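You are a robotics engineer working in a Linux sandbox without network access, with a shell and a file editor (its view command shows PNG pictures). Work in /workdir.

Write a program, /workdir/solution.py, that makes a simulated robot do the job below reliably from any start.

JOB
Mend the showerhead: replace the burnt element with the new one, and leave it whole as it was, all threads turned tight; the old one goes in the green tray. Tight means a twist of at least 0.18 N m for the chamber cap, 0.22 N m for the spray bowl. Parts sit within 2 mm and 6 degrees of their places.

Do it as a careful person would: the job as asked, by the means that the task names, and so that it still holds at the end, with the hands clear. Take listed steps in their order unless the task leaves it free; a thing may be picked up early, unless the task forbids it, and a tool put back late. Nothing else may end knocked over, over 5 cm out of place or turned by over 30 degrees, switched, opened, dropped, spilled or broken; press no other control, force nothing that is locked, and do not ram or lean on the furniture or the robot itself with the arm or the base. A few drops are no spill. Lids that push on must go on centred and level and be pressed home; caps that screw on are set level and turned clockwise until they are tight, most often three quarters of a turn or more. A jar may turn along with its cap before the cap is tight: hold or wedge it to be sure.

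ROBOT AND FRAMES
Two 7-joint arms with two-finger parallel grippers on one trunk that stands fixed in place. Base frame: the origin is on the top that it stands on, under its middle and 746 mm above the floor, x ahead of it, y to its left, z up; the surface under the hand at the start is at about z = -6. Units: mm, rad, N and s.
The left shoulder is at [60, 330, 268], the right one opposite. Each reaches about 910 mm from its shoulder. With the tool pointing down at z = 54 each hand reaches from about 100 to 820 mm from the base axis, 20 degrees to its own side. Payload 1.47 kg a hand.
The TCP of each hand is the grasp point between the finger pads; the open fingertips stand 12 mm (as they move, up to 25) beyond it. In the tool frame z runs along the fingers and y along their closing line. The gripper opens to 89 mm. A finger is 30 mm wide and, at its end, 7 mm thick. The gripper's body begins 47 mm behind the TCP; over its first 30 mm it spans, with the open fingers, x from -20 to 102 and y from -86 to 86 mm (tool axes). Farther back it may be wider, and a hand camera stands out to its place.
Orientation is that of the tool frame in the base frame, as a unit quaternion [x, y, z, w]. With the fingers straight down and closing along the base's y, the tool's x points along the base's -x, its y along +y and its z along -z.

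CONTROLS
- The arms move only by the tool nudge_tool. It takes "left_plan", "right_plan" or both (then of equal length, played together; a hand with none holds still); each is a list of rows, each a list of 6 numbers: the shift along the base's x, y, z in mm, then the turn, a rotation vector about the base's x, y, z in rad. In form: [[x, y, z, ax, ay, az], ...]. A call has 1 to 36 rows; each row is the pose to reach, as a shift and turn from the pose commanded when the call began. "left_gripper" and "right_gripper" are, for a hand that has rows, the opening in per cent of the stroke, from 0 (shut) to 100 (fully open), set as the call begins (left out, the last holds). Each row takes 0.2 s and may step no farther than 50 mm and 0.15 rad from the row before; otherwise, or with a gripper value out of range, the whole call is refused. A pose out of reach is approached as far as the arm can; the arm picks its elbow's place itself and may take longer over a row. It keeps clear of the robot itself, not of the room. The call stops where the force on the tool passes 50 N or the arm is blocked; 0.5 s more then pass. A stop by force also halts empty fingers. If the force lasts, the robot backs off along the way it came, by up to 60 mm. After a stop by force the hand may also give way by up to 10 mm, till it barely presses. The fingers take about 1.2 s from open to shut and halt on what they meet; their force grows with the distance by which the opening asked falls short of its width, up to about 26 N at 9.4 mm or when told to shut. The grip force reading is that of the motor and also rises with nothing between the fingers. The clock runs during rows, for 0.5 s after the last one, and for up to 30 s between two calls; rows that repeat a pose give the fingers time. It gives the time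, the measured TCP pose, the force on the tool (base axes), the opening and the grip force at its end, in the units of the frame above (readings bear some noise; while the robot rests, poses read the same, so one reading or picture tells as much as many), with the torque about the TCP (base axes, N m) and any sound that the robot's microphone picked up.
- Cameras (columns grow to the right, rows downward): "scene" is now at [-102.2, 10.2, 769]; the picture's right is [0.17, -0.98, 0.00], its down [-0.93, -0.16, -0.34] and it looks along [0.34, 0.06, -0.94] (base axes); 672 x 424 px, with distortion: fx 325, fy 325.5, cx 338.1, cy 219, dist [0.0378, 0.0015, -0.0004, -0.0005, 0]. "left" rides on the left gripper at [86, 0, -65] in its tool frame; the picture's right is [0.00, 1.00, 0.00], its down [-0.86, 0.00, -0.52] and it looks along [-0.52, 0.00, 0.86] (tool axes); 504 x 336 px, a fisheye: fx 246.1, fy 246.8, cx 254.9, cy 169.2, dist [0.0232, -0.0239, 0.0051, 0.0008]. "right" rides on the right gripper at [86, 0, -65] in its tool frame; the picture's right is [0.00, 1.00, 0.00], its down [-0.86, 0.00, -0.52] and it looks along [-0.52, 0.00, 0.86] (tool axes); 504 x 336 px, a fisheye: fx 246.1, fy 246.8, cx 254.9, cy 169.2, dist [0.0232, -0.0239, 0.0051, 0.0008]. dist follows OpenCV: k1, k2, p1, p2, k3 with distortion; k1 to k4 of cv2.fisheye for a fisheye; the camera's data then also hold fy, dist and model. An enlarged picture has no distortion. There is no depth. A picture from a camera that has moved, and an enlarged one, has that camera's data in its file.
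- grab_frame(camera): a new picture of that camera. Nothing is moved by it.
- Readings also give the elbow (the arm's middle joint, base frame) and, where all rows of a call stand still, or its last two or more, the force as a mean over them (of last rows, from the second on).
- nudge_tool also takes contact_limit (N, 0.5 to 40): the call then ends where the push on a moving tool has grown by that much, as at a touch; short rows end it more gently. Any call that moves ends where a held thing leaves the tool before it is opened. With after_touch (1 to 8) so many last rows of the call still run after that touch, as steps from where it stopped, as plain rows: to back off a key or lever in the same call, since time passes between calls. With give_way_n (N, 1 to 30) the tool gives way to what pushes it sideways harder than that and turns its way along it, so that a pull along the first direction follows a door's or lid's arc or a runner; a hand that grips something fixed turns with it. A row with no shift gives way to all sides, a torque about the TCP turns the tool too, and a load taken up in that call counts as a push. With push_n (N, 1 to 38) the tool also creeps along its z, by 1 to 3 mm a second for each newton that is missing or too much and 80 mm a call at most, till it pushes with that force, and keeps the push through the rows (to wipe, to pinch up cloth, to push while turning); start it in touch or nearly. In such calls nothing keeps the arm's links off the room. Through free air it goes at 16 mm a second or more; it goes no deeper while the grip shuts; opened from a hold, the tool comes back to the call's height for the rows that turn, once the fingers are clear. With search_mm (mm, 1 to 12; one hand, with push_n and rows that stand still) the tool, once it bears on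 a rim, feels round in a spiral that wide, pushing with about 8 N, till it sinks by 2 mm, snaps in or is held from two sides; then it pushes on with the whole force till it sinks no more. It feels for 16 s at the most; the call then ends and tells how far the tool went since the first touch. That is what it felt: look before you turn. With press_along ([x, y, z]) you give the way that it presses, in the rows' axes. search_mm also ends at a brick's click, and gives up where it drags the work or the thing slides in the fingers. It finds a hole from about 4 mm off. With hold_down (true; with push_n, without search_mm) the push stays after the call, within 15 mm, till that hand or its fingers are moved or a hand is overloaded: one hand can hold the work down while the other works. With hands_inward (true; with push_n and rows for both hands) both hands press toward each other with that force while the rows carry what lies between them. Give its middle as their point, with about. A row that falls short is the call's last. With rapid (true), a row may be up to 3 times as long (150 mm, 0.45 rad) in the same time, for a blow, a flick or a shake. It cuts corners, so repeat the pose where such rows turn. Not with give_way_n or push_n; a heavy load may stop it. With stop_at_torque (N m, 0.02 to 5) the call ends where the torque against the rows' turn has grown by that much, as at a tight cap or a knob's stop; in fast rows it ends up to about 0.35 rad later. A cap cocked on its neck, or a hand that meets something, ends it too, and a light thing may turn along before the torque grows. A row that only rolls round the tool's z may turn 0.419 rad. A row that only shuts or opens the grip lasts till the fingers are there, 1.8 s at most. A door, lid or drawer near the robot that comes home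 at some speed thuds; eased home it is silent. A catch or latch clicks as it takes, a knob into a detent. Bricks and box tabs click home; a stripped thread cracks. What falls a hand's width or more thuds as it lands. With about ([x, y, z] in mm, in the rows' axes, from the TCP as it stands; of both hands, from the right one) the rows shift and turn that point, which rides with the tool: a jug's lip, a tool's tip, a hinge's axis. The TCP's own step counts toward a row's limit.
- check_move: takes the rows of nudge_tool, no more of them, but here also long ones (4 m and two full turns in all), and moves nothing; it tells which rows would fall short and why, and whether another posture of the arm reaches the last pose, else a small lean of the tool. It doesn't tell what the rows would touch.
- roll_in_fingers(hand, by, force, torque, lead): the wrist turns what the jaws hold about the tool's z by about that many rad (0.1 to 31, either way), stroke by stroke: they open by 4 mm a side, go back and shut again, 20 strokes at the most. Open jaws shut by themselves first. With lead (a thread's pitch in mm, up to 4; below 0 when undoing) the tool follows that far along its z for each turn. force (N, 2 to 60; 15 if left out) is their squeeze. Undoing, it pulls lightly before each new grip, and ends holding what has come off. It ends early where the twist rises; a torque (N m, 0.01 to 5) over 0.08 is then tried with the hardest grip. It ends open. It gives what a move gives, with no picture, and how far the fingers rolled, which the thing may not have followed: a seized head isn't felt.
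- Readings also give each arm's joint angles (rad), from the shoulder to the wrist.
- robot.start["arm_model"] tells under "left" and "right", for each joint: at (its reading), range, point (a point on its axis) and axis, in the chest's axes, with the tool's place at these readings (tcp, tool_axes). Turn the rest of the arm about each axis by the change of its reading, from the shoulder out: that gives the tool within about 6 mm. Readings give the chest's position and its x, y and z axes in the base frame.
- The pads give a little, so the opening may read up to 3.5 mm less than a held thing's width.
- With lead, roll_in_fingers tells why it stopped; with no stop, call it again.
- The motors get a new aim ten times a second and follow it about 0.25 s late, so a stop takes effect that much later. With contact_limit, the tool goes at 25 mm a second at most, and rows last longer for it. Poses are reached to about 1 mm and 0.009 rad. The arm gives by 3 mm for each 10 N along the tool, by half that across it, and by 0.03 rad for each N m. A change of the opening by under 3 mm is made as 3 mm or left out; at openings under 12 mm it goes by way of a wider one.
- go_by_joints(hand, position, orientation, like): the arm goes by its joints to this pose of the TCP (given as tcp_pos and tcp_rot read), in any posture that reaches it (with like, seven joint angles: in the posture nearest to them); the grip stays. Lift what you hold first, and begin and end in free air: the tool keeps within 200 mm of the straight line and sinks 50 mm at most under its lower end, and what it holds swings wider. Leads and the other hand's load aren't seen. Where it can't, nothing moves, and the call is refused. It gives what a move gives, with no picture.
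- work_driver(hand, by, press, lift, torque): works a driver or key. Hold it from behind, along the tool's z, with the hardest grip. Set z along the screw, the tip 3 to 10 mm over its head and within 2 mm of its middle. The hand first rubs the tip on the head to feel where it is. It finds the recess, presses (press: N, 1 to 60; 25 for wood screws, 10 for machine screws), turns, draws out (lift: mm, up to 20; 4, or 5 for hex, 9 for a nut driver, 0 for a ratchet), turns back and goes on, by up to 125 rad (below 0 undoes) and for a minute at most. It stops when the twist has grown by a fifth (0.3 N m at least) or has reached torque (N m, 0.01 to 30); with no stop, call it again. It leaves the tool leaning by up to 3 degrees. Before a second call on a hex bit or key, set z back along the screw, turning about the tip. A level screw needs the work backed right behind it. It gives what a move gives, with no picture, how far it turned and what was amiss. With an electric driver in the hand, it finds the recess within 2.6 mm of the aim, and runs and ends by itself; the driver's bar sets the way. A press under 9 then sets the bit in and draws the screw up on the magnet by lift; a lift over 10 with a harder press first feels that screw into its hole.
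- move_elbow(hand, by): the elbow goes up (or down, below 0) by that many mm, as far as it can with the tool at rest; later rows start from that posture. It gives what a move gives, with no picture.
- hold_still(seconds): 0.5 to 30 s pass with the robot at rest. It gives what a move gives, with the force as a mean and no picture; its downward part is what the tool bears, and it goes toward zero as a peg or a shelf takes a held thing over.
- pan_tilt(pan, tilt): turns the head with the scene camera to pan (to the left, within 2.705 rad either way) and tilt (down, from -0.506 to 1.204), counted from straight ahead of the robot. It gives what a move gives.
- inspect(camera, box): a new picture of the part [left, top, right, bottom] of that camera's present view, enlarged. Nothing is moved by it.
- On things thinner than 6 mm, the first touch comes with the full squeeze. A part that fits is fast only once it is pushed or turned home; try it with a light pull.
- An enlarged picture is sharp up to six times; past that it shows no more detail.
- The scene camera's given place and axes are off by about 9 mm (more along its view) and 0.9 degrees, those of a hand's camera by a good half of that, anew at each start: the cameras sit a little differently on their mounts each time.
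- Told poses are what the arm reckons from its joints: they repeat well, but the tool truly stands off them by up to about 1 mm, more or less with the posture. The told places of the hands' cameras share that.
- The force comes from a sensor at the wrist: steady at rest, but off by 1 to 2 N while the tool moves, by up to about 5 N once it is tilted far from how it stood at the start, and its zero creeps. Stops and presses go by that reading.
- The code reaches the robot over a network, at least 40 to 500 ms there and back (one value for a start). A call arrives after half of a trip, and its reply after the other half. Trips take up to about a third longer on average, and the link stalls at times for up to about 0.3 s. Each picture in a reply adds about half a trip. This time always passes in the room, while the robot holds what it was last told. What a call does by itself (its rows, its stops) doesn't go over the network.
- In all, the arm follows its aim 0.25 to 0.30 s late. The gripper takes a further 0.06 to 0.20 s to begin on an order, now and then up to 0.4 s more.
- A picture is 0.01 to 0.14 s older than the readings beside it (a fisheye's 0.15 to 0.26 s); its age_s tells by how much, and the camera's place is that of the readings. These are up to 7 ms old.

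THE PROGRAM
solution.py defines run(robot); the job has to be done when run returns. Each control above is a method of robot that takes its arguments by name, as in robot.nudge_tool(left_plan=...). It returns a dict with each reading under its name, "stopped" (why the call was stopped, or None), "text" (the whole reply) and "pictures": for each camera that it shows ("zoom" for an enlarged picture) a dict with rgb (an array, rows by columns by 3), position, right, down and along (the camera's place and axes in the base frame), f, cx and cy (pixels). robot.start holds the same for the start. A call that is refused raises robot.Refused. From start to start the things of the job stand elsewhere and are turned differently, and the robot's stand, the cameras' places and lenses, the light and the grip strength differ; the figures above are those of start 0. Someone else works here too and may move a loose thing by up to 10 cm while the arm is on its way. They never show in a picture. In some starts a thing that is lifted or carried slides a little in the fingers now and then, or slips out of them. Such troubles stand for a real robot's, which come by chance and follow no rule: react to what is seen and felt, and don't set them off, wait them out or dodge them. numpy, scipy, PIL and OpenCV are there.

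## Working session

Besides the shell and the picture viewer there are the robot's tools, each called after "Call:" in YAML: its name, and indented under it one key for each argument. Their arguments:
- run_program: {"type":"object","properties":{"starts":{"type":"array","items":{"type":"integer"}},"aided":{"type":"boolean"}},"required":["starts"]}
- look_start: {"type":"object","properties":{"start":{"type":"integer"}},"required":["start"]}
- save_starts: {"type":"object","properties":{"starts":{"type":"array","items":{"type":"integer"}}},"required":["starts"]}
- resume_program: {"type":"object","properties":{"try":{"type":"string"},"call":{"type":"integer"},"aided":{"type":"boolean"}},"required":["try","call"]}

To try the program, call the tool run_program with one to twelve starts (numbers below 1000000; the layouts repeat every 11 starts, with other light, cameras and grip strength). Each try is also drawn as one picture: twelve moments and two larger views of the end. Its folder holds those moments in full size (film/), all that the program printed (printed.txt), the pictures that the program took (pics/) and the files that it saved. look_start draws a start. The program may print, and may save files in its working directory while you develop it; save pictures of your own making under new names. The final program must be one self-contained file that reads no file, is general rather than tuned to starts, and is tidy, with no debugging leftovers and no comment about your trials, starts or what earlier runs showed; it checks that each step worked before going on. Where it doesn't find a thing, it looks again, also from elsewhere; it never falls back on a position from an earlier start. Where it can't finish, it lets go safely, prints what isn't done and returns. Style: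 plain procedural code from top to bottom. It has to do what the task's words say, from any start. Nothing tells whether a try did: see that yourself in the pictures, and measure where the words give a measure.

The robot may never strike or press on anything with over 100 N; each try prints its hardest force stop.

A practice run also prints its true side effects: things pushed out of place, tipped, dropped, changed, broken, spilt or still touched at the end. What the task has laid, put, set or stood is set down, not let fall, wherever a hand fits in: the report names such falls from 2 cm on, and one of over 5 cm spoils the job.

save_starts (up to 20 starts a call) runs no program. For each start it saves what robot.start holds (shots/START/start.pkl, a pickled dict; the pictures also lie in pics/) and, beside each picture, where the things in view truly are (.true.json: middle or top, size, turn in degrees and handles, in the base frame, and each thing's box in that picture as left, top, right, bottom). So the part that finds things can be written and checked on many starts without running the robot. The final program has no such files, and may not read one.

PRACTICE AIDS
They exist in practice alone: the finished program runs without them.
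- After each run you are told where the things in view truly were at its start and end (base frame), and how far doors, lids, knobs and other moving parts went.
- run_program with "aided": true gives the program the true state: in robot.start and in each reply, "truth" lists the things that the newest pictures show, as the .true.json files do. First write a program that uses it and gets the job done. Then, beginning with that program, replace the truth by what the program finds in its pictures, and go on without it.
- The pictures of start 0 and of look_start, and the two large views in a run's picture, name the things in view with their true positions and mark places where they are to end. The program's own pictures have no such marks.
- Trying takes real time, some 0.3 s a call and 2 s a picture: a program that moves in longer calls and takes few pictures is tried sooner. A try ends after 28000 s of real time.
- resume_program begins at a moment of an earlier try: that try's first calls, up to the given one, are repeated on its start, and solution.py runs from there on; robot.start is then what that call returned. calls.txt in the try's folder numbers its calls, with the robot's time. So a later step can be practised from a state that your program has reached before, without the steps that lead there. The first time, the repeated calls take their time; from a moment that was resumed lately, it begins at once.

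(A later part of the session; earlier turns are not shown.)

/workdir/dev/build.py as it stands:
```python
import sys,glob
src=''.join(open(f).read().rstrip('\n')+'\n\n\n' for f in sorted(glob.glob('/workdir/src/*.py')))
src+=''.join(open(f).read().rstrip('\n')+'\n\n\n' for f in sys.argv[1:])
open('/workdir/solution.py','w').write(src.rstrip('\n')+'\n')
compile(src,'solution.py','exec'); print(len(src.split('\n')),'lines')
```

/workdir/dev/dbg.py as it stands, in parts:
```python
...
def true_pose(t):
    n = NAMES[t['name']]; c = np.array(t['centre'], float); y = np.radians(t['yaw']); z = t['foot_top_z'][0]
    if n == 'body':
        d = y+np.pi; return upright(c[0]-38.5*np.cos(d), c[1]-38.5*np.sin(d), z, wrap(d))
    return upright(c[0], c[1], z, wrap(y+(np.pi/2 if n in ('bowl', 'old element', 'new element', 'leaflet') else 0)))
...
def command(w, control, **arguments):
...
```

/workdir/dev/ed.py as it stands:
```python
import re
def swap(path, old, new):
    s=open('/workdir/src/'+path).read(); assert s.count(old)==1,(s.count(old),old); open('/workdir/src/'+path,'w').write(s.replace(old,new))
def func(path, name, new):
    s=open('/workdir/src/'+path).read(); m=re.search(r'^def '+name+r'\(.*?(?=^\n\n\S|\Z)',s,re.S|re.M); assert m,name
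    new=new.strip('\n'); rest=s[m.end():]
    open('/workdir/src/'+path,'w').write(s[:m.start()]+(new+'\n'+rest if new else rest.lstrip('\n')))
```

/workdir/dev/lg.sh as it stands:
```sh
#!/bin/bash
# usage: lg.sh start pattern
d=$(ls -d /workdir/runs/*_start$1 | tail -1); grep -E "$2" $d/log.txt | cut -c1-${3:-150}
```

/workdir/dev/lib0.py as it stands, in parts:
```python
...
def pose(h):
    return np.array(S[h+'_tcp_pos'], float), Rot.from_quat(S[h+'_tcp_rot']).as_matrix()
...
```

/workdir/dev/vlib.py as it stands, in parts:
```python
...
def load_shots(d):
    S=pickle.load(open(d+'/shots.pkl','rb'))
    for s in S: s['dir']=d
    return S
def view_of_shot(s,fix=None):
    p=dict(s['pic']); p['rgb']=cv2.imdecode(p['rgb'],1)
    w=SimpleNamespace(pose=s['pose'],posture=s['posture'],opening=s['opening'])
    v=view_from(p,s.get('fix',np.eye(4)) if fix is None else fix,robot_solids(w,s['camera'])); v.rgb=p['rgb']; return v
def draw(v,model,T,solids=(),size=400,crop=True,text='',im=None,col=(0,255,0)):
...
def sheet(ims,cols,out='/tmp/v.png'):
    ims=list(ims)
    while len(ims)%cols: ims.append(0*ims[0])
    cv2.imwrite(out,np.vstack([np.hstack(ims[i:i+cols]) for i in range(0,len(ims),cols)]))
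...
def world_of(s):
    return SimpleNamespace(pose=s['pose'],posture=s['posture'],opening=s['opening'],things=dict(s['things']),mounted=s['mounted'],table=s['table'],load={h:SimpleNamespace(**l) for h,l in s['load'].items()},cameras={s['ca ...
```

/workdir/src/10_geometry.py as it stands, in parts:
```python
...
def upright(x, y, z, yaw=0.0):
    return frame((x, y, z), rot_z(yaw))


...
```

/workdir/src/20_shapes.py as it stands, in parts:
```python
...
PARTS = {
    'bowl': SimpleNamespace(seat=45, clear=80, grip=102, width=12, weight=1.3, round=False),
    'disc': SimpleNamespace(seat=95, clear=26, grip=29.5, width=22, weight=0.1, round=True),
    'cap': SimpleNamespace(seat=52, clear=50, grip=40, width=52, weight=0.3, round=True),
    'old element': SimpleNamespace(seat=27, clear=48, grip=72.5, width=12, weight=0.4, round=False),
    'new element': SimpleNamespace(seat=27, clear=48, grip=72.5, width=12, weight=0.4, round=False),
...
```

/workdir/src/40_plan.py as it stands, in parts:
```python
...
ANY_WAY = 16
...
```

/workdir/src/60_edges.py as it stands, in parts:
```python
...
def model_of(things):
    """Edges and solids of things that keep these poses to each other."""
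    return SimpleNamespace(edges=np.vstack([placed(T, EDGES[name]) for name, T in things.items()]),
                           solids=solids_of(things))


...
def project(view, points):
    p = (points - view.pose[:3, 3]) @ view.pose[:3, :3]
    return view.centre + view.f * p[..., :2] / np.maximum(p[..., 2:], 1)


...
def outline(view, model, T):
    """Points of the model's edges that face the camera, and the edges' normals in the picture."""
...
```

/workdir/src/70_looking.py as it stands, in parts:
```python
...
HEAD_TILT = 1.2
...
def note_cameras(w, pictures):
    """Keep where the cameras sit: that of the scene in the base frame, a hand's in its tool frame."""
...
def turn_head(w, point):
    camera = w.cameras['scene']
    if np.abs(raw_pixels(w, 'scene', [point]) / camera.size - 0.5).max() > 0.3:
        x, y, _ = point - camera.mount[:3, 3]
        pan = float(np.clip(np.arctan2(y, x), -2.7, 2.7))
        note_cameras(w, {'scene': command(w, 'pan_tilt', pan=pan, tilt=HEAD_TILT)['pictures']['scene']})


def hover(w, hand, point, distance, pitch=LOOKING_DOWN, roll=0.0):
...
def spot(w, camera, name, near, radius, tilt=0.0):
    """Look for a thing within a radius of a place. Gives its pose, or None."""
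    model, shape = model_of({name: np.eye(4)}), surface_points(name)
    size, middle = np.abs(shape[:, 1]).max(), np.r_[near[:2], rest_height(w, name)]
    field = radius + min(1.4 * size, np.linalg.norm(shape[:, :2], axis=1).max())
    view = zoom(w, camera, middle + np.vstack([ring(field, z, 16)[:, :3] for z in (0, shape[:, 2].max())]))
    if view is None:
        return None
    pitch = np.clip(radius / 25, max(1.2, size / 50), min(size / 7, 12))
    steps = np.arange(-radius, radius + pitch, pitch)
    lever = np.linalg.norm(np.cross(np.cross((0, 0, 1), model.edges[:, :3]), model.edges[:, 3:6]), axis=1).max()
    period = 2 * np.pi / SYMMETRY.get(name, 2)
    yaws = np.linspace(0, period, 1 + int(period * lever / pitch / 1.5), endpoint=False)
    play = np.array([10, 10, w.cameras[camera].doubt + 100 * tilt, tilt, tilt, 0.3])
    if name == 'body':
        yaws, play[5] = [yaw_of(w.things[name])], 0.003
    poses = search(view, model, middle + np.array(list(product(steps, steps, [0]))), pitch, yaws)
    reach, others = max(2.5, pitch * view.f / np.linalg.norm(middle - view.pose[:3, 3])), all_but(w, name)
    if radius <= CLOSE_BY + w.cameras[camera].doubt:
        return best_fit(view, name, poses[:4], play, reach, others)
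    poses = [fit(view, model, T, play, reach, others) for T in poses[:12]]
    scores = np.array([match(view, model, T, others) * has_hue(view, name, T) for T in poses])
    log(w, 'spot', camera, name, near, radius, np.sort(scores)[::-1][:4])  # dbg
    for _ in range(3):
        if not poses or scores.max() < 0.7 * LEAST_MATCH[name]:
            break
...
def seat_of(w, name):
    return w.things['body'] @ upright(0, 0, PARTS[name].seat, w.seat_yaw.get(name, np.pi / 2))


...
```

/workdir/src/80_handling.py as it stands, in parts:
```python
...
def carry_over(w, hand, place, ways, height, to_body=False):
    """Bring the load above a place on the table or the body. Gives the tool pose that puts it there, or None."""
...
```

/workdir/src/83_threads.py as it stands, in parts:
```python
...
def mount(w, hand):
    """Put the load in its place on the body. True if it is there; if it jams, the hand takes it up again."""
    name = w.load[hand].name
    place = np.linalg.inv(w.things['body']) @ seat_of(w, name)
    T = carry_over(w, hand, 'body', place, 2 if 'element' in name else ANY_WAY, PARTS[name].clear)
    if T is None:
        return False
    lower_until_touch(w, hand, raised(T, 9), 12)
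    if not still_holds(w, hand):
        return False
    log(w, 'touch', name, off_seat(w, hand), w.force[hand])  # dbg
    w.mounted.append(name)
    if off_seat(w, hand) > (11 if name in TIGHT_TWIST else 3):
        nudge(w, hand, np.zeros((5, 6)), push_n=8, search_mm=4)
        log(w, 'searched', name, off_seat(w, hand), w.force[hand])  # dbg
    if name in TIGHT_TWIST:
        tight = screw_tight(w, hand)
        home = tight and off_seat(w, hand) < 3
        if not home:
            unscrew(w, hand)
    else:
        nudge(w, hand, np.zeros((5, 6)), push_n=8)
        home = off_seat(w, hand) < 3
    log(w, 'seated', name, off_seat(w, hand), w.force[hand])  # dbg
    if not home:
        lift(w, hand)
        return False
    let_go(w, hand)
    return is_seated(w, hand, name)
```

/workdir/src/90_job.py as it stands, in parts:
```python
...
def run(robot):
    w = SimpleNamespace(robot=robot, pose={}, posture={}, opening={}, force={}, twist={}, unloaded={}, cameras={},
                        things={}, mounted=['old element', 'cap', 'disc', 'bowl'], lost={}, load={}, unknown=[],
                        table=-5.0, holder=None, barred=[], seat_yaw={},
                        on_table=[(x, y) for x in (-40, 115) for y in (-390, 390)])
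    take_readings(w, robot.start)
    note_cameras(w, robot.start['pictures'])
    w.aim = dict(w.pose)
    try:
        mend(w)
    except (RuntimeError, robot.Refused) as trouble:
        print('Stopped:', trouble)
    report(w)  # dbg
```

```bash
cd /workdir && cat > /tmp/e.py <<'EOF'
exec(open('/workdir/dev/ed.py').read())
swap('83_threads.py', """    place = np.linalg.inv(w.things['body']) @ seat_of(w, name)
    T = carry_over(w, hand, 'body', place, 2 if 'element' in name else ANY_WAY, PARTS[name].clear)
""", """    T = carry_over(w, hand, seat_of(w, name), 2 if 'element' in name else ANY_WAY, PARTS[name].clear, to_body=True)
""")
swap('70_looking.py', """        note_cameras(w, {'scene': command(w, 'pan_tilt', pan=pan, tilt=HEAD_TILT)['pictures']['scene']})
""", """        command(w, 'pan_tilt', pan=pan, tilt=HEAD_TILT)
        note_cameras(w, command(w, 'grab_frame', camera='scene')['pictures'])
""")
swap('90_job.py', """        print('Stopped:', trouble)
""", """        print('Stopped:', trouble)
    except Exception:  # dbg
        crashed()  # dbg
""")
EOF
python3 /tmp/e.py
cat >> dev/dbg.py <<'EOF'
def crashed():
    import traceback
    t = traceback.extract_tb(sys.exc_info()[2])
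    print('CRASH', repr(sys.exc_info()[1])[:150], ' < '.join(f'{f.name}:{f.lineno}' for f in t[::-1][:6]))
EOF
python3 dev/build.py dev/dbg.py
```

```text
1777 lines
```

Call:
run_program:
  starts: [11,13,15,19]
  aided: true

```text
start 11: the program ran to its end; ended at 722 s after 368 calls; force stops 0; side effects: none; picture: runs/026_start11/film.png
truly, at the start (base frame, mm): showerhead body middle [184.0, 90.0, 25.0], turned -102.0 degrees; new element middle [287.0, 79.0, 25.0], turned -155.0 degrees; spray bowl middle [176.0, 53.0, 83.0], turned -102.0 degrees; green tray top [107.0, -146.0, -2.0], turned -124.0 degrees; showerhead leaflet middle [458.0, 41.0, 126.0], turned -102.0 degrees; small wooden block middle [236.0, -103.0, 1.0], turned -97.0 degrees; tray middle [107.0, -146.0, 8.0], turned -124.0 degrees
truly, at the end (base frame, mm): showerhead body middle [183.0, 91.0, 25.0], turned -102.0 degrees; new element middle [174.0, 54.0, 52.0], turned -102.0 degrees; spray bowl middle [175.0, 53.0, 83.0], turned -106.0 degrees; burnt element middle [107.0, -155.0, 12.0], turned 83.0 degrees; green tray top [107.0, -146.0, -2.0], turned -124.0 degrees
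END new [-1  1 58]t0 bowl[ 0  0 89]t0 old t 95 cpu 24

start 13: the program ran to its end; ended at 1266 s after 585 calls; force stops 0; side effects: none; picture: runs/026_start13/film.png
truly, at the start (base frame, mm): showerhead body middle [137.0, 131.0, 31.0], turned -102.0 degrees; new element middle [341.0, -84.0, 31.0], turned 23.0 degrees; spray bowl middle [129.0, 94.0, 89.0], turned -102.0 degrees; green tray top [60.0, -163.0, 4.0], turned -120.0 degrees; showerhead leaflet middle [439.0, 200.0, 132.0], turned -97.0 degrees; small wooden block middle [233.0, -58.0, 7.0], turned -92.0 degrees
truly, at the end (base frame, mm): showerhead body middle [137.0, 131.0, 31.0], turned -102.0 degrees; new element middle [129.0, 94.0, 58.0], turned 78.0 degrees; spray bowl middle [129.0, 93.0, 89.0], turned -109.0 degrees; burnt element middle [62.0, -165.0, 18.0], turned -53.0 degrees; green tray top [59.0, -163.0, 4.0], turned -120.0 degrees
END new [ 0  1 58]t0 bowl[ 0  0 89]t0 old t 95 cpu 57

start 15: the program ran to its end; ended at 935 s after 490 calls; force stops 0; side effects: none; picture: runs/026_start15/film.png
truly, at the start (base frame, mm): showerhead body middle [223.0, 275.0, 23.0], turned -137.0 degrees; new element middle [370.0, -56.0, 23.0], turned -91.0 degrees; spray bowl middle [194.0, 249.0, 82.0], turned -137.0 degrees; green tray top [139.0, -124.0, -4.0], turned -92.0 degrees; showerhead leaflet middle [484.0, 226.0, 125.0], turned -95.0 degrees; small wooden block middle [246.0, 11.0, -1.0], turned -96.0 degrees
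truly, at the end (base frame, mm): showerhead body middle [223.0, 273.0, 23.0], turned -139.0 degrees; new element middle [194.0, 249.0, 50.0], turned -139.0 degrees; spray bowl middle [194.0, 248.0, 82.0], turned -138.0 degrees; burnt element middle [135.0, -124.0, 11.0], turned 136.0 degrees; green tray top [139.0, -124.0, -4.0], turned -92.0 degrees
END new [ 0  1 58]t0 bowl[ 0  0 90]t0 old t 95 cpu 45

start 19: the program ran to its end; ended at 801 s after 432 calls; force stops 0; side effects: none; picture: runs/026_start19/film.png
truly, at the start (base frame, mm): showerhead body middle [104.0, 179.0, 24.0], turned -88.0 degrees; new element middle [193.0, 37.0, 24.0], turned 49.0 degrees; spray bowl middle [106.0, 140.0, 82.0], turned -88.0 degrees; green tray top [85.0, -127.0, -3.0], turned -86.0 degrees; showerhead leaflet middle [385.0, 37.0, 125.0], turned -85.0 degrees; small wooden block middle [213.0, -81.0, 0.0], turned -84.0 degrees
truly, at the end (base frame, mm): showerhead body middle [122.0, 178.0, 24.0], turned -101.0 degrees; new element middle [115.0, 141.0, 51.0], turned 79.0 degrees; spray bowl middle [115.0, 140.0, 82.0], turned -102.0 degrees; burnt element middle [80.0, -123.0, 11.0], turned 94.0 degrees; green tray top [85.0, -129.0, -3.0], turned -86.0 degrees
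MOVED disc [-33.  59.] 622.8
END new [ 0  1 58]t0 bowl[ 0  0 89]t0 old t 95 cpu 34
```

```bash
cd /workdir && for s in 11 13 15 19; do echo "== $s"; dev/lg.sh $s 'SEAT|touch [a-z]|seated|searched|HELD|tight|in tray|calibrated|GRIP|site' 140 | grep -v '>' ; done
```

```text
== 11
 30   52.5 calibrated right 5 [ -1.01   0.9   -0.71   0.16  -0.45   0.07 175.66  52.17  37.08 167.38] 2.0
 79  136.7 site right [ 0.  0.  0.  0.  0. -0.] 24.65
128  239.1 HELD bowl [-0.82 -0.29  0.2 ] 0.23 true [ 0.26  0.4  -1.4 ] 1
148  275.9 HELD disc [-0.57  0.06 -1.46] 0.13 true [ 0.26  0.44 -1.82] 0
187  356.2 HELD cap [-0.04 -0.42 -0.48] 0.26 true [ 0.29 -0.3  -1.  ] 0
216  415.7 in tray 0.22 [np.int64(1072), np.int64(1104), np.int64(1136)]
228  437.6 HELD new element [ 1.08 -0.18 -0.98] 0.53 true [ 0.5  -0.22 -1.22] 0
234  448.6 touch new element 1.3 [ 0.1 -0.4  0. ]
235  450.2 seated new element 1.2 [ 0.8 -1.8  5.6]
239  453.8 SEAT new element (array([-0.26,  0.22,  0.24]), np.float64(0.6))
253  478.6 HELD cap [ 0.33 -0.36 -0.92] 0.16 true [ 0.18 -0.26 -1.22] 0
258  486.8 touch cap 7.02 [-0.3 -0.3  0. ]
283  552.5 tight 9.22 0.29 [-2.5 -1.1  0.3]
283  552.5 seated cap 1.62 [-2.5 -1.1  0.3]
287  555.6 SEAT cap (array([-0.22,  0.47, -0.09]), np.float64(0.2))
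301  581.1 HELD disc [ 0.93  0.26 -1.27] 0.26 true [ 1.47  0.81 -2.02] 0
305  589.0 touch disc 1.27 [-0.2 -0.8  0.1]
306  590.7 seated disc 1.17 [ 0.2 -2.   7.5]
310  594.5 SEAT disc (array([0.52, 0.6 , 0.7 ]), np.float64(0.1))
324  620.9 HELD bowl [ 0.21 -0.43 -0.12] 0.25 true [ 0.34 -0.35 -1.11] 0
326  629.1 touch bowl 6.33 [-0.1  0.6 -0.2]
357  703.9 tight 9.33 0.42 [-2.4 -0.3 -0.4]
357  703.9 seated bowl -0.68 [-2.4 -0.3 -0.4]
360  707.2 SEAT bowl (array([-0.57,  0.47,  0.78]), np.float64(0.2))
== 13
 82  183.5 calibrated right 4 [ -3.65   0.68   8.96  -0.35  -0.13  -0.65 128.28  94.67  42.34 167.12] 7.32
119  270.6 calibrated right 4 [ -4.86   1.72  10.63   0.12   0.01  -0.43 127.01  94.23  41.36 167.29] 12.16
155  351.8 calibrated left 5 [  1.28  -3.79  -3.04   0.14   0.24   0.23 128.49  93.59  42.95 167.11] 2.83
223  482.5 site right [35.  0.  0.  0.  0.  0.] 24.51
245  525.2 site right [0. 0. 0. 0. 0. 0.] 24.72
258  560.2 calibrated right 4 [ -6.91   1.88   9.18   0.09   0.39   0.26 163.01  93.9   43.36 166.88] 2.98
309  676.7 HELD bowl [ 0.35 -0.5   1.06] 0.8 true [ 0.08  0.49 -0.1 ] 0
329  717.7 HELD disc [ 0.18  0.04 -2.  ] 0.41 true [-0.38  0.24 -2.34] 0
368  808.7 HELD cap [ 1.58  0.04 -0.39] 0.13 true [ 0.32  0.53 -0.8 ] 0
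396  868.0 in tray 0.12 [np.int64(1092), np.int64(1120), np.int64(1136)]
418  909.7 HELD new element [ 0.63 -0.43 -0.94] 0.63 true [-1.79 -0.73 -1.24] 0
422  920.4 touch new element 0.85 [-0.2  0.1 -0.2]
423  922.3 seated new element 0.65 [-1.2 -4.1  8.7]
427  926.5 SEAT new element (array([ 1.41,  0.86, -0.73]), np.float64(1.0))
441  957.2 HELD cap [ 0.86 -0.34 -0.89] 0.17 true [ 0.79 -0.92 -1.24] 0
445  966.0 touch cap 7.39 [ 0.1 -0.2  0. ]
472 1041.0 tight 9.28 0.29 [-0.7  0.  -0.5]
472 1041.0 seated cap 0.04 [-0.7  0.  -0.5]
476 1044.5 SEAT cap (array([-0.42,  0.38,  0.38]), np.float64(0.6))
490 1077.0 HELD disc [ 0.84 -0.06 -1.3 ] 0.36 true [ 0.1  -0.1  -1.84] 0
497 1089.8 touch disc 1.32 [ 0.1 -0.2 -0.3]
498 1091.7 seated disc 1.02 [-0.6 -2.5  7.5]
502 1095.9 SEAT disc (array([0.16, 0.46, 0.78]), np.float64(0.3))
514 1123.8 HELD bowl [ 0.22 -0.53 -0.21] 1.03 true [ 0.3  -0.06 -1.24] 0
517 1133.6 touch bowl 6.82 [ 1.5  0.6 -0.8]
550 1206.9 tight 9.37 0.37 [-1.1  0.4 -0.3]
550 1206.9 seated bowl 1.64 [-1.1  0.4 -0.3]
553 1210.5 SEAT bowl (array([-0.88,  0.27,  0.38]), np.float64(0.8))
== 15
 26   55.8 calibrated right 5 [ -6.97  -8.43   3.03   0.13  -0.01   0.05 193.73 248.65  35.13 132.52] 1.69
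120  220.8 site right [ 17.5  -30.31   0.     0.     0.     0.26] 24.02
132  250.1 calibrated left 5 [ -1.47  -1.93  -4.2    0.86   0.1    0.24 193.96 248.38  35.12 131.7 ] 3.75
149  278.1 site right [0. 0. 0. 0. 0. 0.] 23.59
199  385.1 HELD bowl [0.19 0.18 1.35] 0.33 true [ 0.5   0.82 -1.6 ] 0
220  419.8 HELD disc [ 0.78  0.44 -0.8 ] 0.17 true [ 1.97  0.27 -1.47] 0
258  496.6 HELD cap [ 0.45 -0.07 -0.44] 0.34 true [ 0.85  0.36 -1.6 ] 0
294  570.7 in tray 0.22 [np.int64(1008), np.int64(1064), np.int64(1092)]
307  595.5 HELD new element [ 0.73  0.09 -0.52] 0.72 true [ 0.39 -0.88 -1.48] 0
311  600.3 touch new element 24.23 [ 0.2 -0.3 -0.2]
312  618.9 searched new element 0.53 [ 0.9 -3.1  9.8]
313  620.6 seated new element 0.53 [ 1.4 -1.7  7.6]
317  624.6 SEAT new element (array([-0.13,  0.29, -1.04]), np.float64(0.4))
334  649.6 HELD cap [ 0.06 -0.25 -0.94] 0.1 true [ 1.31  0.59 -2.48] 0
339  657.5 touch cap 7.14 [ 1.1  0.2 -2.7]
385  743.6 tight 9.26 0.31 [-0.5  0.  -0.5]
385  743.6 seated cap 1.18 [-0.5  0.  -0.5]
389  747.1 SEAT cap (array([-0.11, -0.45, -0.38]), np.float64(0.0))
400  766.2 HELD disc [ 0.14 -0.1  -0.99] 0.25 true [ 0.89  0.64 -1.88] 0
406  776.6 touch disc 1.09 [ 0.3 -0.9  0.4]
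407  778.3 seated disc 0.99 [-0.9 -3.2  8.3]
411  781.9 SEAT disc (array([-0.36,  0.68,  0.24]), np.float64(0.5))
426  808.5 HELD bowl [ 0.08 -0.29  0.26] 0.44 true [ 1.07 -0.81 -2.47] 0
429  817.5 touch bowl 5.45 [ 1.5  0.7 -2.7]
462  891.0 tight 9.27 0.38 [-0.9  0.2 -0.2]
462  891.0 seated bowl -1.32 [-0.9  0.2 -0.2]
465  894.2 SEAT bowl (array([-0.25, -0.11, -0.64]), np.float64(0.3))
== 19
 30   57.7 calibrated right 5 [  4.53  -1.35   3.33  -0.34   0.08   0.2  105.84 140.59  36.67   1.97] 1.4
 82  141.5 site right [35.    0.    0.    0.    0.   -0.79] 22.23
 99  190.3 calibrated left 5 [ -2.29  -2.81  -5.38  -0.05   0.05   0.14 105.64 140.26  36.74   2.08] 1.08
114  214.1 site right [0. 0. 0. 0. 0. 0.] 22.22
163  311.5 HELD bowl [ 0.55  0.27 -0.09] 0.3 true [ 1.27  0.42 -1.3 ] 0
184  344.6 HELD disc [-0.21  0.17 -0.69] 0.25 true [ 0.19  0.59 -0.66] 0
223  421.7 HELD cap [-0.23  0.07 -0.08] 0.12 true [ 0.88 -0.5  -0.7 ] 0
250  475.4 in tray 0.25 [np.int64(972), np.int64(1060), np.int64(1112)]
264  496.6 HELD new element [0.48 0.07 0.33] 1.32 true [ 0.71  0.42 -0.86] 1
268  505.9 touch new element -0.13 [-0.7 -0.5  1.8]
269  507.6 seated new element -0.23 [-1.4 -2.7  9.4]
273  511.2 SEAT new element (array([0.46, 0.08, 0.51]), np.float64(0.6))
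287  535.2 HELD cap [ 0.18  0.5  -0.79] 0.63 true [ 0.9   0.55 -0.85] 0
291  542.1 touch cap 6.79 [-1.2 -1.   1. ]
319  611.0 tight 9.3 0.32 [-0.8  0.9  0.8]
319  611.0 seated cap 0.66 [-0.8  0.9  0.8]
323  614.5 SEAT cap (array([ 0.64, -0.67,  0.19]), np.float64(0.5))
344  643.4 HELD disc [ 0.35 -0.59 -0.83] 0.22 true [ 1.45 -0.56 -0.67] 0
348  651.2 touch disc 0.63 [-0.9 -0.5  0.8]
349  652.8 seated disc 0.43 [-1.3 -1.7  6.4]
353  656.5 SEAT disc (array([0.42, 0.18, 0.01]), np.float64(0.1))
369  682.8 HELD bowl [-0.09 -0.68  1.04] 0.47 true [ 0.21 -0.68 -0.35] 0
372  691.6 touch bowl 5.46 [-1.7 -0.3 -0.8]
399  752.1 tight 9.3 0.39 [-1.   2.2  0.7]
399  752.1 seated bowl -0.94 [-1.   2.2  0.7]
402  755.3 SEAT bowl (array([-1.05, -0.3 , -0.35]), np.float64(0.2))
```

View /workdir/runs/026_start11/film.png

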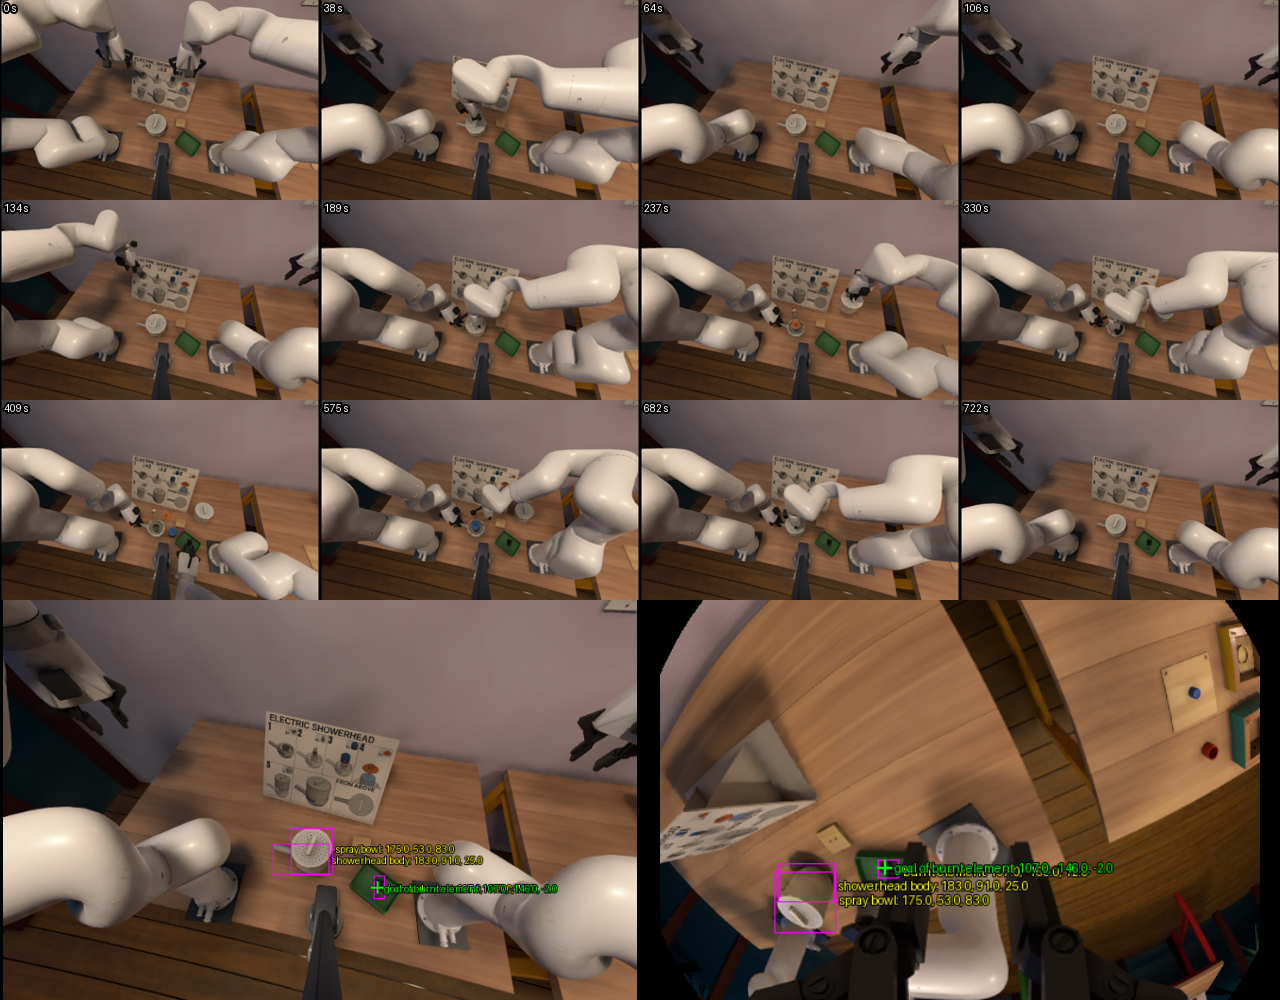

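```bash
cd /workdir && cat > dev/v7.py <<'EOF'
exec(open('/workdir/dev/vlib.py').read())
S=load_shots(sys.argv[1]); tag=sys.argv[2]; lo,hi=int(sys.argv[3]),int(sys.argv[4])
ims=[]
for s in S:
    if s['tag']==tag and lo<=s['call']<=hi:
        name=tag.split(' ',1)[1]
        v=view_of_shot(s); w=world_of(s)
        zoom=lambda *a: v
        T=spot(w,s['camera'],name,s['near'],s['radius'],0.03 if s['by']=='fit_camera' else 0) if s['radius']<=30 else None
        m=model_of({name:np.eye(4)})
        im=draw(v,m,true_pose(s['truth'][name]) if name in s['truth'] else upright(0,0,0),size=320,crop=False,text=f"{s['call']} {s['camera']} {s['radius']}",col=(255,0,0))
        if T is not None: im=draw(v,m,T,size=320,crop=False,im=im)
        ims.append(im)
sheet(ims[:16],4)
EOF
python3 dev/v7.py runs/026_start13 'spot bowl' 14 85
```

```text
  0    0.0 best fit bowl [0.27 0.17 0.12 0.1 ]
  0    0.0 best fit bowl [0.15 0.09 0.07 0.03]
  0    0.0 best fit bowl [0.55 0.13 0.08 0.07]
  0    0.0 best fit bowl [0.64 0.58 0.12 0.09]
  0    0.0 best fit bowl [0.32 0.11 0.09 0.08]
  0    0.0 best fit bowl [0.1  0.09 0.09 0.06]
  0    0.0 best fit bowl [0.62 0.16 0.11 0.1 ]
  0    0.0 best fit bowl [0.15 0.14 0.11 0.1 ]
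  0    0.0 best fit bowl [0.48 0.48 0.18 0.08]
  0    0.0 best fit bowl [0.24 0.19 0.11 0.1 ]
  0    0.0 best fit bowl [0.13 0.09 0.05 0.05]
  0    0.0 best fit bowl [0.56 0.14 0.09 0.09]
  0    0.0 best fit bowl [0.6  0.18 0.12 0.09]
  0    0.0 best fit bowl [0.39 0.1  0.1  0.07]
  0    0.0 best fit bowl [0.18 0.1  0.09 0.03]
  0    0.0 best fit bowl [0.59 0.08 0.08 0.07]
  0    0.0 best fit bowl [0.39 0.18 0.13 0.11]
```

View /tmp/v.png

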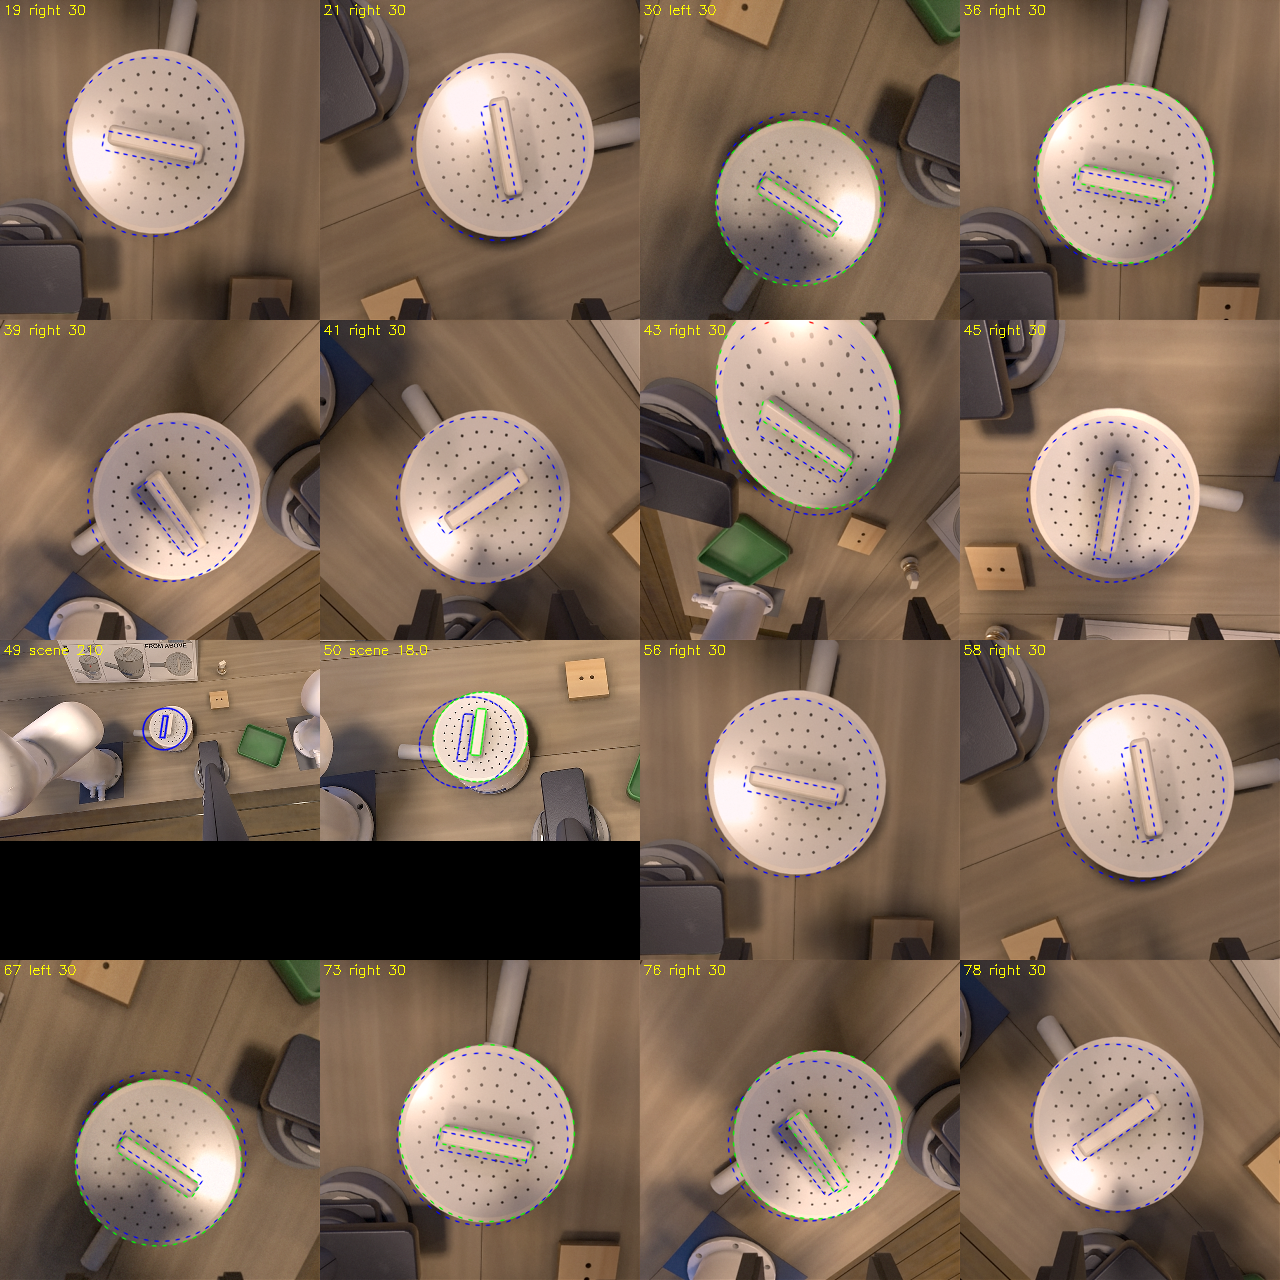

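```bash
cd /workdir && cat > /tmp/e.py <<'EOF'
exec(open('/workdir/dev/ed.py').read())
swap('70_looking.py', """    pitch = np.clip(radius / 25, max(1.2, size / 50), min(size / 7, 12))
    steps = np.arange(-radius, radius + pitch, pitch)
""", """    doubt, distance = w.cameras[camera].doubt, np.linalg.norm(middle - view.pose[:3, 3])
    pitch = np.clip(max(radius / 25, doubt / 6), max(1.2, size / 50), min(size / 7, 12))
    steps = np.arange(-radius, radius + pitch, pitch)
    layers = round(1.7 * doubt * size / distance / pitch)
    heights = np.arange(-layers, layers + 1) * pitch * distance / size * 0.8
""")
swap('70_looking.py', "play = np.array([10, 10, w.cameras[camera].doubt + 100 * tilt, tilt, tilt, 0.3])", "play = np.array([10, 10, doubt + 100 * tilt, tilt, tilt, 0.3])")
swap('70_looking.py', "product(steps, steps, [0]))), pitch, yaws)", "product(steps, steps, heights))), pitch, yaws)")
swap('70_looking.py', "pitch * view.f / np.linalg.norm(middle - view.pose[:3, 3])), all_but", "pitch * view.f / distance), all_but")
EOF
python3 /tmp/e.py; time python3 dev/v7.py runs/026_start13 'spot bowl' 14 260
```

```text
  0    0.0 best fit bowl [0.63 0.63 0.18 0.07]
  0    0.0 best fit bowl [0.62 0.62 0.17 0.07]
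  0    0.0 best fit bowl [0.55 0.17 0.14 0.06]
  0    0.0 best fit bowl [0.66 0.3  0.17 0.07]
  0    0.0 best fit bowl [0.63 0.29 0.08 0.07]
  0    0.0 best fit bowl [0.63 0.63 0.18 0.06]
  0    0.0 best fit bowl [0.65 0.15 0.09 0.06]
  0    0.0 best fit bowl [0.62 0.62 0.29 0.1 ]
  0    0.0 best fit bowl [0.49 0.49 0.48 0.1 ]
  0    0.0 best fit bowl [0.63 0.63 0.18 0.07]
  0    0.0 best fit bowl [0.62 0.62 0.17 0.08]
  0    0.0 best fit bowl [0.56 0.18 0.13 0.07]
  0    0.0 best fit bowl [0.66 0.12 0.08 0.06]
  0    0.0 best fit bowl [0.63 0.3  0.17 0.08]
  0    0.0 best fit bowl [0.63 0.62 0.17 0.05]
  0    0.0 best fit bowl [0.65 0.39 0.29 0.02]
  0    0.0 best fit bowl [0.63 0.63 0.3  0.11]
  0    0.0 best fit bowl [0.49 0.49 0.48 0.08]
  0    0.0 best fit bowl [0.63 0.26 0.18 0.07]
  0    0.0 best fit bowl [0.62 0.62 0.17 0.07]
  0    0.0 best fit bowl [0.55 0.18 0.13 0.06]
  0    0.0 best fit bowl [0.66 0.3  0.12 0.06]
  0    0.0 best fit bowl [0.63 0.31 0.27 0.08]
  0    0.0 best fit bowl [0.63 0.63 0.18 0.06]
  0    0.0 best fit bowl [0.65 0.4  0.08 0.03]
  0    0.0 best fit bowl [0.63 0.63 0.16 0.11]
  0    0.0 best fit bowl [0.48 0.48 0.48 0.09]
  0    0.0 best fit bowl [0.63 0.63 0.18 0.03]
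  0    0.0 best fit bowl [0.62 0.62 0.28 0.07]
  0    0.0 best fit bowl [0.55 0.55 0.18 0.05]
  0    0.0 best fit bowl [0.55 0.26 0.22 0.07]
  0    0.0 best fit bowl [0.57 0.28 0.17 0.05]
  0    0.0 best fit bowl [0.57 0.54 0.27 0.04]
  0    0.0 best fit bowl [0.54 0.18 0.11 0.1 ]
  0    0.0 best fit bowl [0.53 0.24 0.1  0.09]
  0    0.0 best fit bowl [0.65 0.19 0.1  0.05]
  0    0.0 best fit bowl [0.48 0.48 0.48 0.48]
  0    0.0 best fit bowl [0.59 0.08 0.07 0.06]
  0    0.0 best fit bowl [0.6  0.13 0.13 0.08]
  0    0.0 best fit bowl [0.66 0.28 0.12 0.06]
  0    0.0 best fit bowl [0.62 0.22 0.19 0.17]
  0    0.0 best fit bowl [0.63 0.63 0.07 0.06]
  0    0.0 best fit bowl [0.56 0.21 0.21 0.1 ]
  0    0.0 best fit bowl [0.62 0.2  0.17 0.12]
real	0m29.285s
user	0m29.422s
sys	0m0.982s
```

```bash
cd /workdir && for s in 11 13 15 19; do echo == $s; dev/lg.sh $s '(spot|best fit|SEEN).*(tray|new element|block)' 120 | awk '$1<230' | head -30; done | cut -c1-4,11-
```

```text
== 1
 42  spot scene tray [147.99 -74.78] 210 [0.81 0.77 0.55 0.52]
 43  best fit tray [0.94 0.82 0.8  0.69]
 49  best fit tray [0.87 0.63 0.46 0.45]
 49  SEEN tray [0. 0. 0.] err [ 2.91 -9.48 -4.24] -0.1 tilt 0
 55  spot scene new element [147.99 -74.78] 210 [0.31 0.29 0.29 0.26]
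 58  spot left new element [147.99 -74.78] 210 [0.67 0.67 0.37 0.36]
 59  best fit new element [0.74 0.61 0.58 0.55]
 64  spot right new element [295.45  72.46  50.71] 30 [0.72 0.63 0.6  0.42]
 65  best fit new element [0.81 0.62 0.59 0.36]
 65  SEEN new element [0. 0. 0.] err [-0.43 -0.57 -1.  ] 0.3 tilt 0
 68  spot scene block [ 109.91 -155.48] 210 [0.95 0.95 0.72 0.51]
 69  best fit block [0.97 0.97 0.97 0.97]
 75  best fit block [0.97 0.97 0.89 0.39]
 75  SEEN block [0. 0. 0.] err [ 5.63 -6.75 -5.12] -0.1 tilt 0
209  best fit tray [0.86 0.85 0.48 0.46]
209  SEEN tray [-2.91 10.04  0.86] err [ 0.01  0.55 -1.05] -0.1 tilt 0
215  best fit tray [0.97 0.7  0.53 0.47]
215  SEEN tray [-0.94 -0.23  0.31] err [-0.93  0.32 -1.6 ] 0.0 tilt 0
220  best fit new element [0.81 0.81 0.42 0.36]
220  SEEN new element [0.73 0.09 0.09] err [ 0.29 -0.48 -1.82] 1.0 tilt 0
228  best fit new element [0.61 0.56 0.42]
== 1
168  spot scene tray [101.18 -33.63] 210 [0.86 0.59 0.46 0.39]
169  best fit tray [0.93 0.78 0.77 0.75]
175  spot left tray [  62.66 -164.55   28.79] 30 [0.85 0.73 0.68 0.61]
176  best fit tray [0.82 0.7  0.66 0.51]
176  SEEN tray [0. 0. 0.] err [ 1.67 -0.44 -3.21] -0.0 tilt 0
182  spot scene new element [101.18 -33.63] 210 [0.26 0.24 0.23 0.2 ]
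185  spot left new element [101.18 -33.63] 210 [0.29 0.28 0.25 0.21]
190  spot right new element [101.18 -33.63] 210 [0.46 0.43 0.27 0.26]
191  best fit new element [0.36 0.27 0.26 0.  ]
196  spot scene new element [-298.82  -33.63] 210 [0.3  0.29 0.25 0.23]
199  spot scene new element [ 101.18 -433.63] 210 [0.26 0.25 0.25 0.24]
202  spot scene new element [101.18 366.37] 210 [0.32 0.31 0.22 0.21]
205  spot scene new element [501.18 -33.63] 210 [0.75 0.74 0.32 0.16]
206  best fit new element [0.82 0.82 0.55 0.35]
209  best fit new element [0.57 0.41 0.36 0.19]
209  SEEN new element [0. 0. 0.] err [ 5.79 -0.87  1.23] -1.0 tilt 0
212  spot scene block [  61.67 -163.44] 210 [0.97 0.97 0.74 0.6 ]
213  best fit block [0.99 0.99 0.54 0.53]
218  spot left block [235.75 -58.42  15.  ] 30 [0.97 0.97 0.56 0.49]
219  best fit block [0.97 0.97 0.43 0.43]
219  SEEN block [0. 0. 0.] err [-0.2  -0.2  -1.52] -0.1 tilt 0
== 1
 40  spot scene tray [ 98.46 159.99] 210 [0. 0. 0. 0.]
 43  spot right tray [ 98.46 159.99] 210 [0. 0. 0. 0.]
 48  spot left tray [ 98.46 159.99] 210 [0. 0. 0. 0.]
 54  spot scene tray [-301.54  159.99] 210 [0. 0. 0. 0.]
 57  spot scene tray [  98.46 -240.01] 210 [0.91 0.64 0.49 0.42]
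 58  best fit tray [0.94 0.75 0.55 0.42]
 64  best fit tray [0.92 0.92 0.63 0.61]
 64  SEEN tray [0. 0. 0.] err [-4.2   5.68 -5.64] 0.0 tilt 0
 69  spot scene new element [ 98.46 159.99] 210 [0.28 0.03 0.   0.  ]
 72  spot right new element [ 98.46 159.99] 210 [0.24 0.22 0.21 0.21]
 77  spot left new element [ 98.46 159.99] 210 [0.31 0.26 0.24 0.23]
 83  spot scene new element [-301.54  159.99] 210 [0.23 0.22 0.22 0.22]
 86  spot scene new element [  98.46 -240.01] 210 [0.34 0.3  0.29 0.29]
 89  spot scene new element [ 98.46 559.99] 210 [0.27 0.23 0.19 0.17]
 92  spot scene new element [498.46 159.99] 210 [0. 0. 0. 0.]
 95  spot scene new element [-301.54 -240.01] 210 [0.29 0.27 0.24 0.23]
 98  spot scene new element [-301.54  559.99] 210 [0.28 0.27 0.23 0.23]
101  spot scene new element [ 498.46 -240.01] 210 [0.74 0.73 0.39 0.36]
102  best fit new element [0.78 0.78 0.56 0.31]
105  spot right new element [370.84 -56.7   53.34] 30 [0.74 0.71 0.58 0.16]
106  best fit new element [0.71 0.68 0.59 0.05]
106  SEEN new element [0. 0. 0.] err [-0.12 -0.26 -1.51] 1.9 tilt 0
109  spot scene block [ 134.8  -118.32] 210 [0.95 0.95 0.59 0.55]
110  best fit block [0.98 0.98 0.66 0.65]
115  spot right block [247.38  11.01   5.79] 30 [0.97 0.97 0.47 0.43]
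116  best fit block [0.97 0.97 0.44 0.42]
116  SEEN block [0. 0. 0.] err [-0.05  0.32 -1.86] -0.1 tilt 0
== 1
 44  spot scene tray [110.19  10.25] 210 [0.91 0.41 0.   0.  ]
 45  best fit tray [0.9  0.57 0.45 0.42]
 51  best fit tray [0.87 0.66 0.52 0.47]
 51  SEEN tray [0. 0. 0.] err [-1.64  3.68 -5.55] -0.1 tilt 0
 58  spot scene new element [110.19  10.25] 210 [0.66 0.65 0.4  0.31]
 59  best fit new element [0.76 0.75 0.54 0.47]
 64  spot right new element [196.97  37.63  53.49] 30 [0.79 0.63 0.6  0.4 ]
 65  best fit new element [0.79 0.7  0.64 0.6 ]
 65  SEEN new element [0. 0. 0.] err [-0.22 -0.37 -0.78] 1.3 tilt 0
 70  spot scene block [  83.36 -123.32] 210 [0.96 0.96 0.73 0.51]
 71  best fit block [0.97 0.97 0.46 0.46]
 77  best fit block [0.99 0.57 0.4  0.35]
 77  SEEN block [0. 0. 0.] err [-3.88  2.42 -6.71] -0.1 tilt 0
```

```bash
cd /workdir && grep -l "slipped" runs/*/printed.txt; for f in $(grep -l "slipped" runs/*/printed.txt); do d=$(dirname $f); cat $f | head -5; grep -n -B4 -A3 -E "left the|leaves|no longer" $d/log.txt | cut -c1-220 | head -30; done; du -sh runs; df -h /workdir | tail -1
```

```text
runs/022_start7/printed.txt
The bowl slipped out of the right hand.
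FIND spray bowl [282.0, -205.0, 44.0] 0 143.5
SLID old element [-0.29 -0.57  2.8 ] 0 310.2
END new [ 0  0 58]t0 bowl[ 0  1 90]t0 old t 58 cpu 8
29- 64  114.3 pull False 0.2 0.0
30- 68  120.6    settle 0 [-0.3  -0.1  -0.2   0.11  0.17 -0.07]
31- 71  129.6 undo 3.14 None [0.1 0.2 0. ] -0.03 [207.   81.5 152.1]
32- 72  131.7 pull True 1.5 3.9
33: 76  143.5      > nudge_tool stopped in row 5 (right hand): the held thing left the tool; the commanded pose is now the measured one
34- 76  143.5 travel right 4 236.1 [ 311.94 -188.59  126.2    -0.51    0.  ] False
35- 82  153.0 travel right 4 161.0 [ 282.   -205.    161.      2.63    0.  ] True
36- 83  153.0 look bowl [0. 0. 0. 0. 0. 0.] 0
910M	runs
/dev/vda        252G  2.3G   79G   3% /
```

```bash
cd /workdir && cat > dev/v8.py <<'EOF'
exec(open('/workdir/dev/vlib.py').read())
ims=[]
for a in sys.argv[2:]:
    d,cs=a.split(':'); S=load_shots(sorted(glob.glob(f'/workdir/runs/*_start{d}'))[-1] if '_' not in d else '/workdir/runs/'+d)
    for c in cs.split(','):
        s=[s for s in S if s['call']==int(c)][0]; name=sys.argv[1]
        v=view_of_shot(s); m=model_of({name:np.eye(4)})
        T=true_pose(s['truth'][name])
        ims.append(draw(v,m,T,size=256,text=f"{d}:{c} {s['camera']}",col=(255,0,0)) if 0 else None)
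        pts,n=outline(v,m,T); px=project(v,pts); c0=px.mean(0); h=np.ptp(px,axis=0).max()*1.0+10; k=160/h
        ims[-1]=cv2.warpAffine(v.rgb[...,::-1].copy(),np.array([[k,0,160-k*c0[0]],[0,k,160-k*c0[1]]]),(320,320),flags=cv2.INTER_CUBIC)
        cv2.putText(ims[-1],f"{d}:{c} {s['camera']}",(3,14),0,0.45,(0,255,255),1)
sheet(ims,4)
EOF
python3 dev/v8.py 'new element' 11:55,65,220,228 13:191,206,209 19:59
```

```text
(no output)
```

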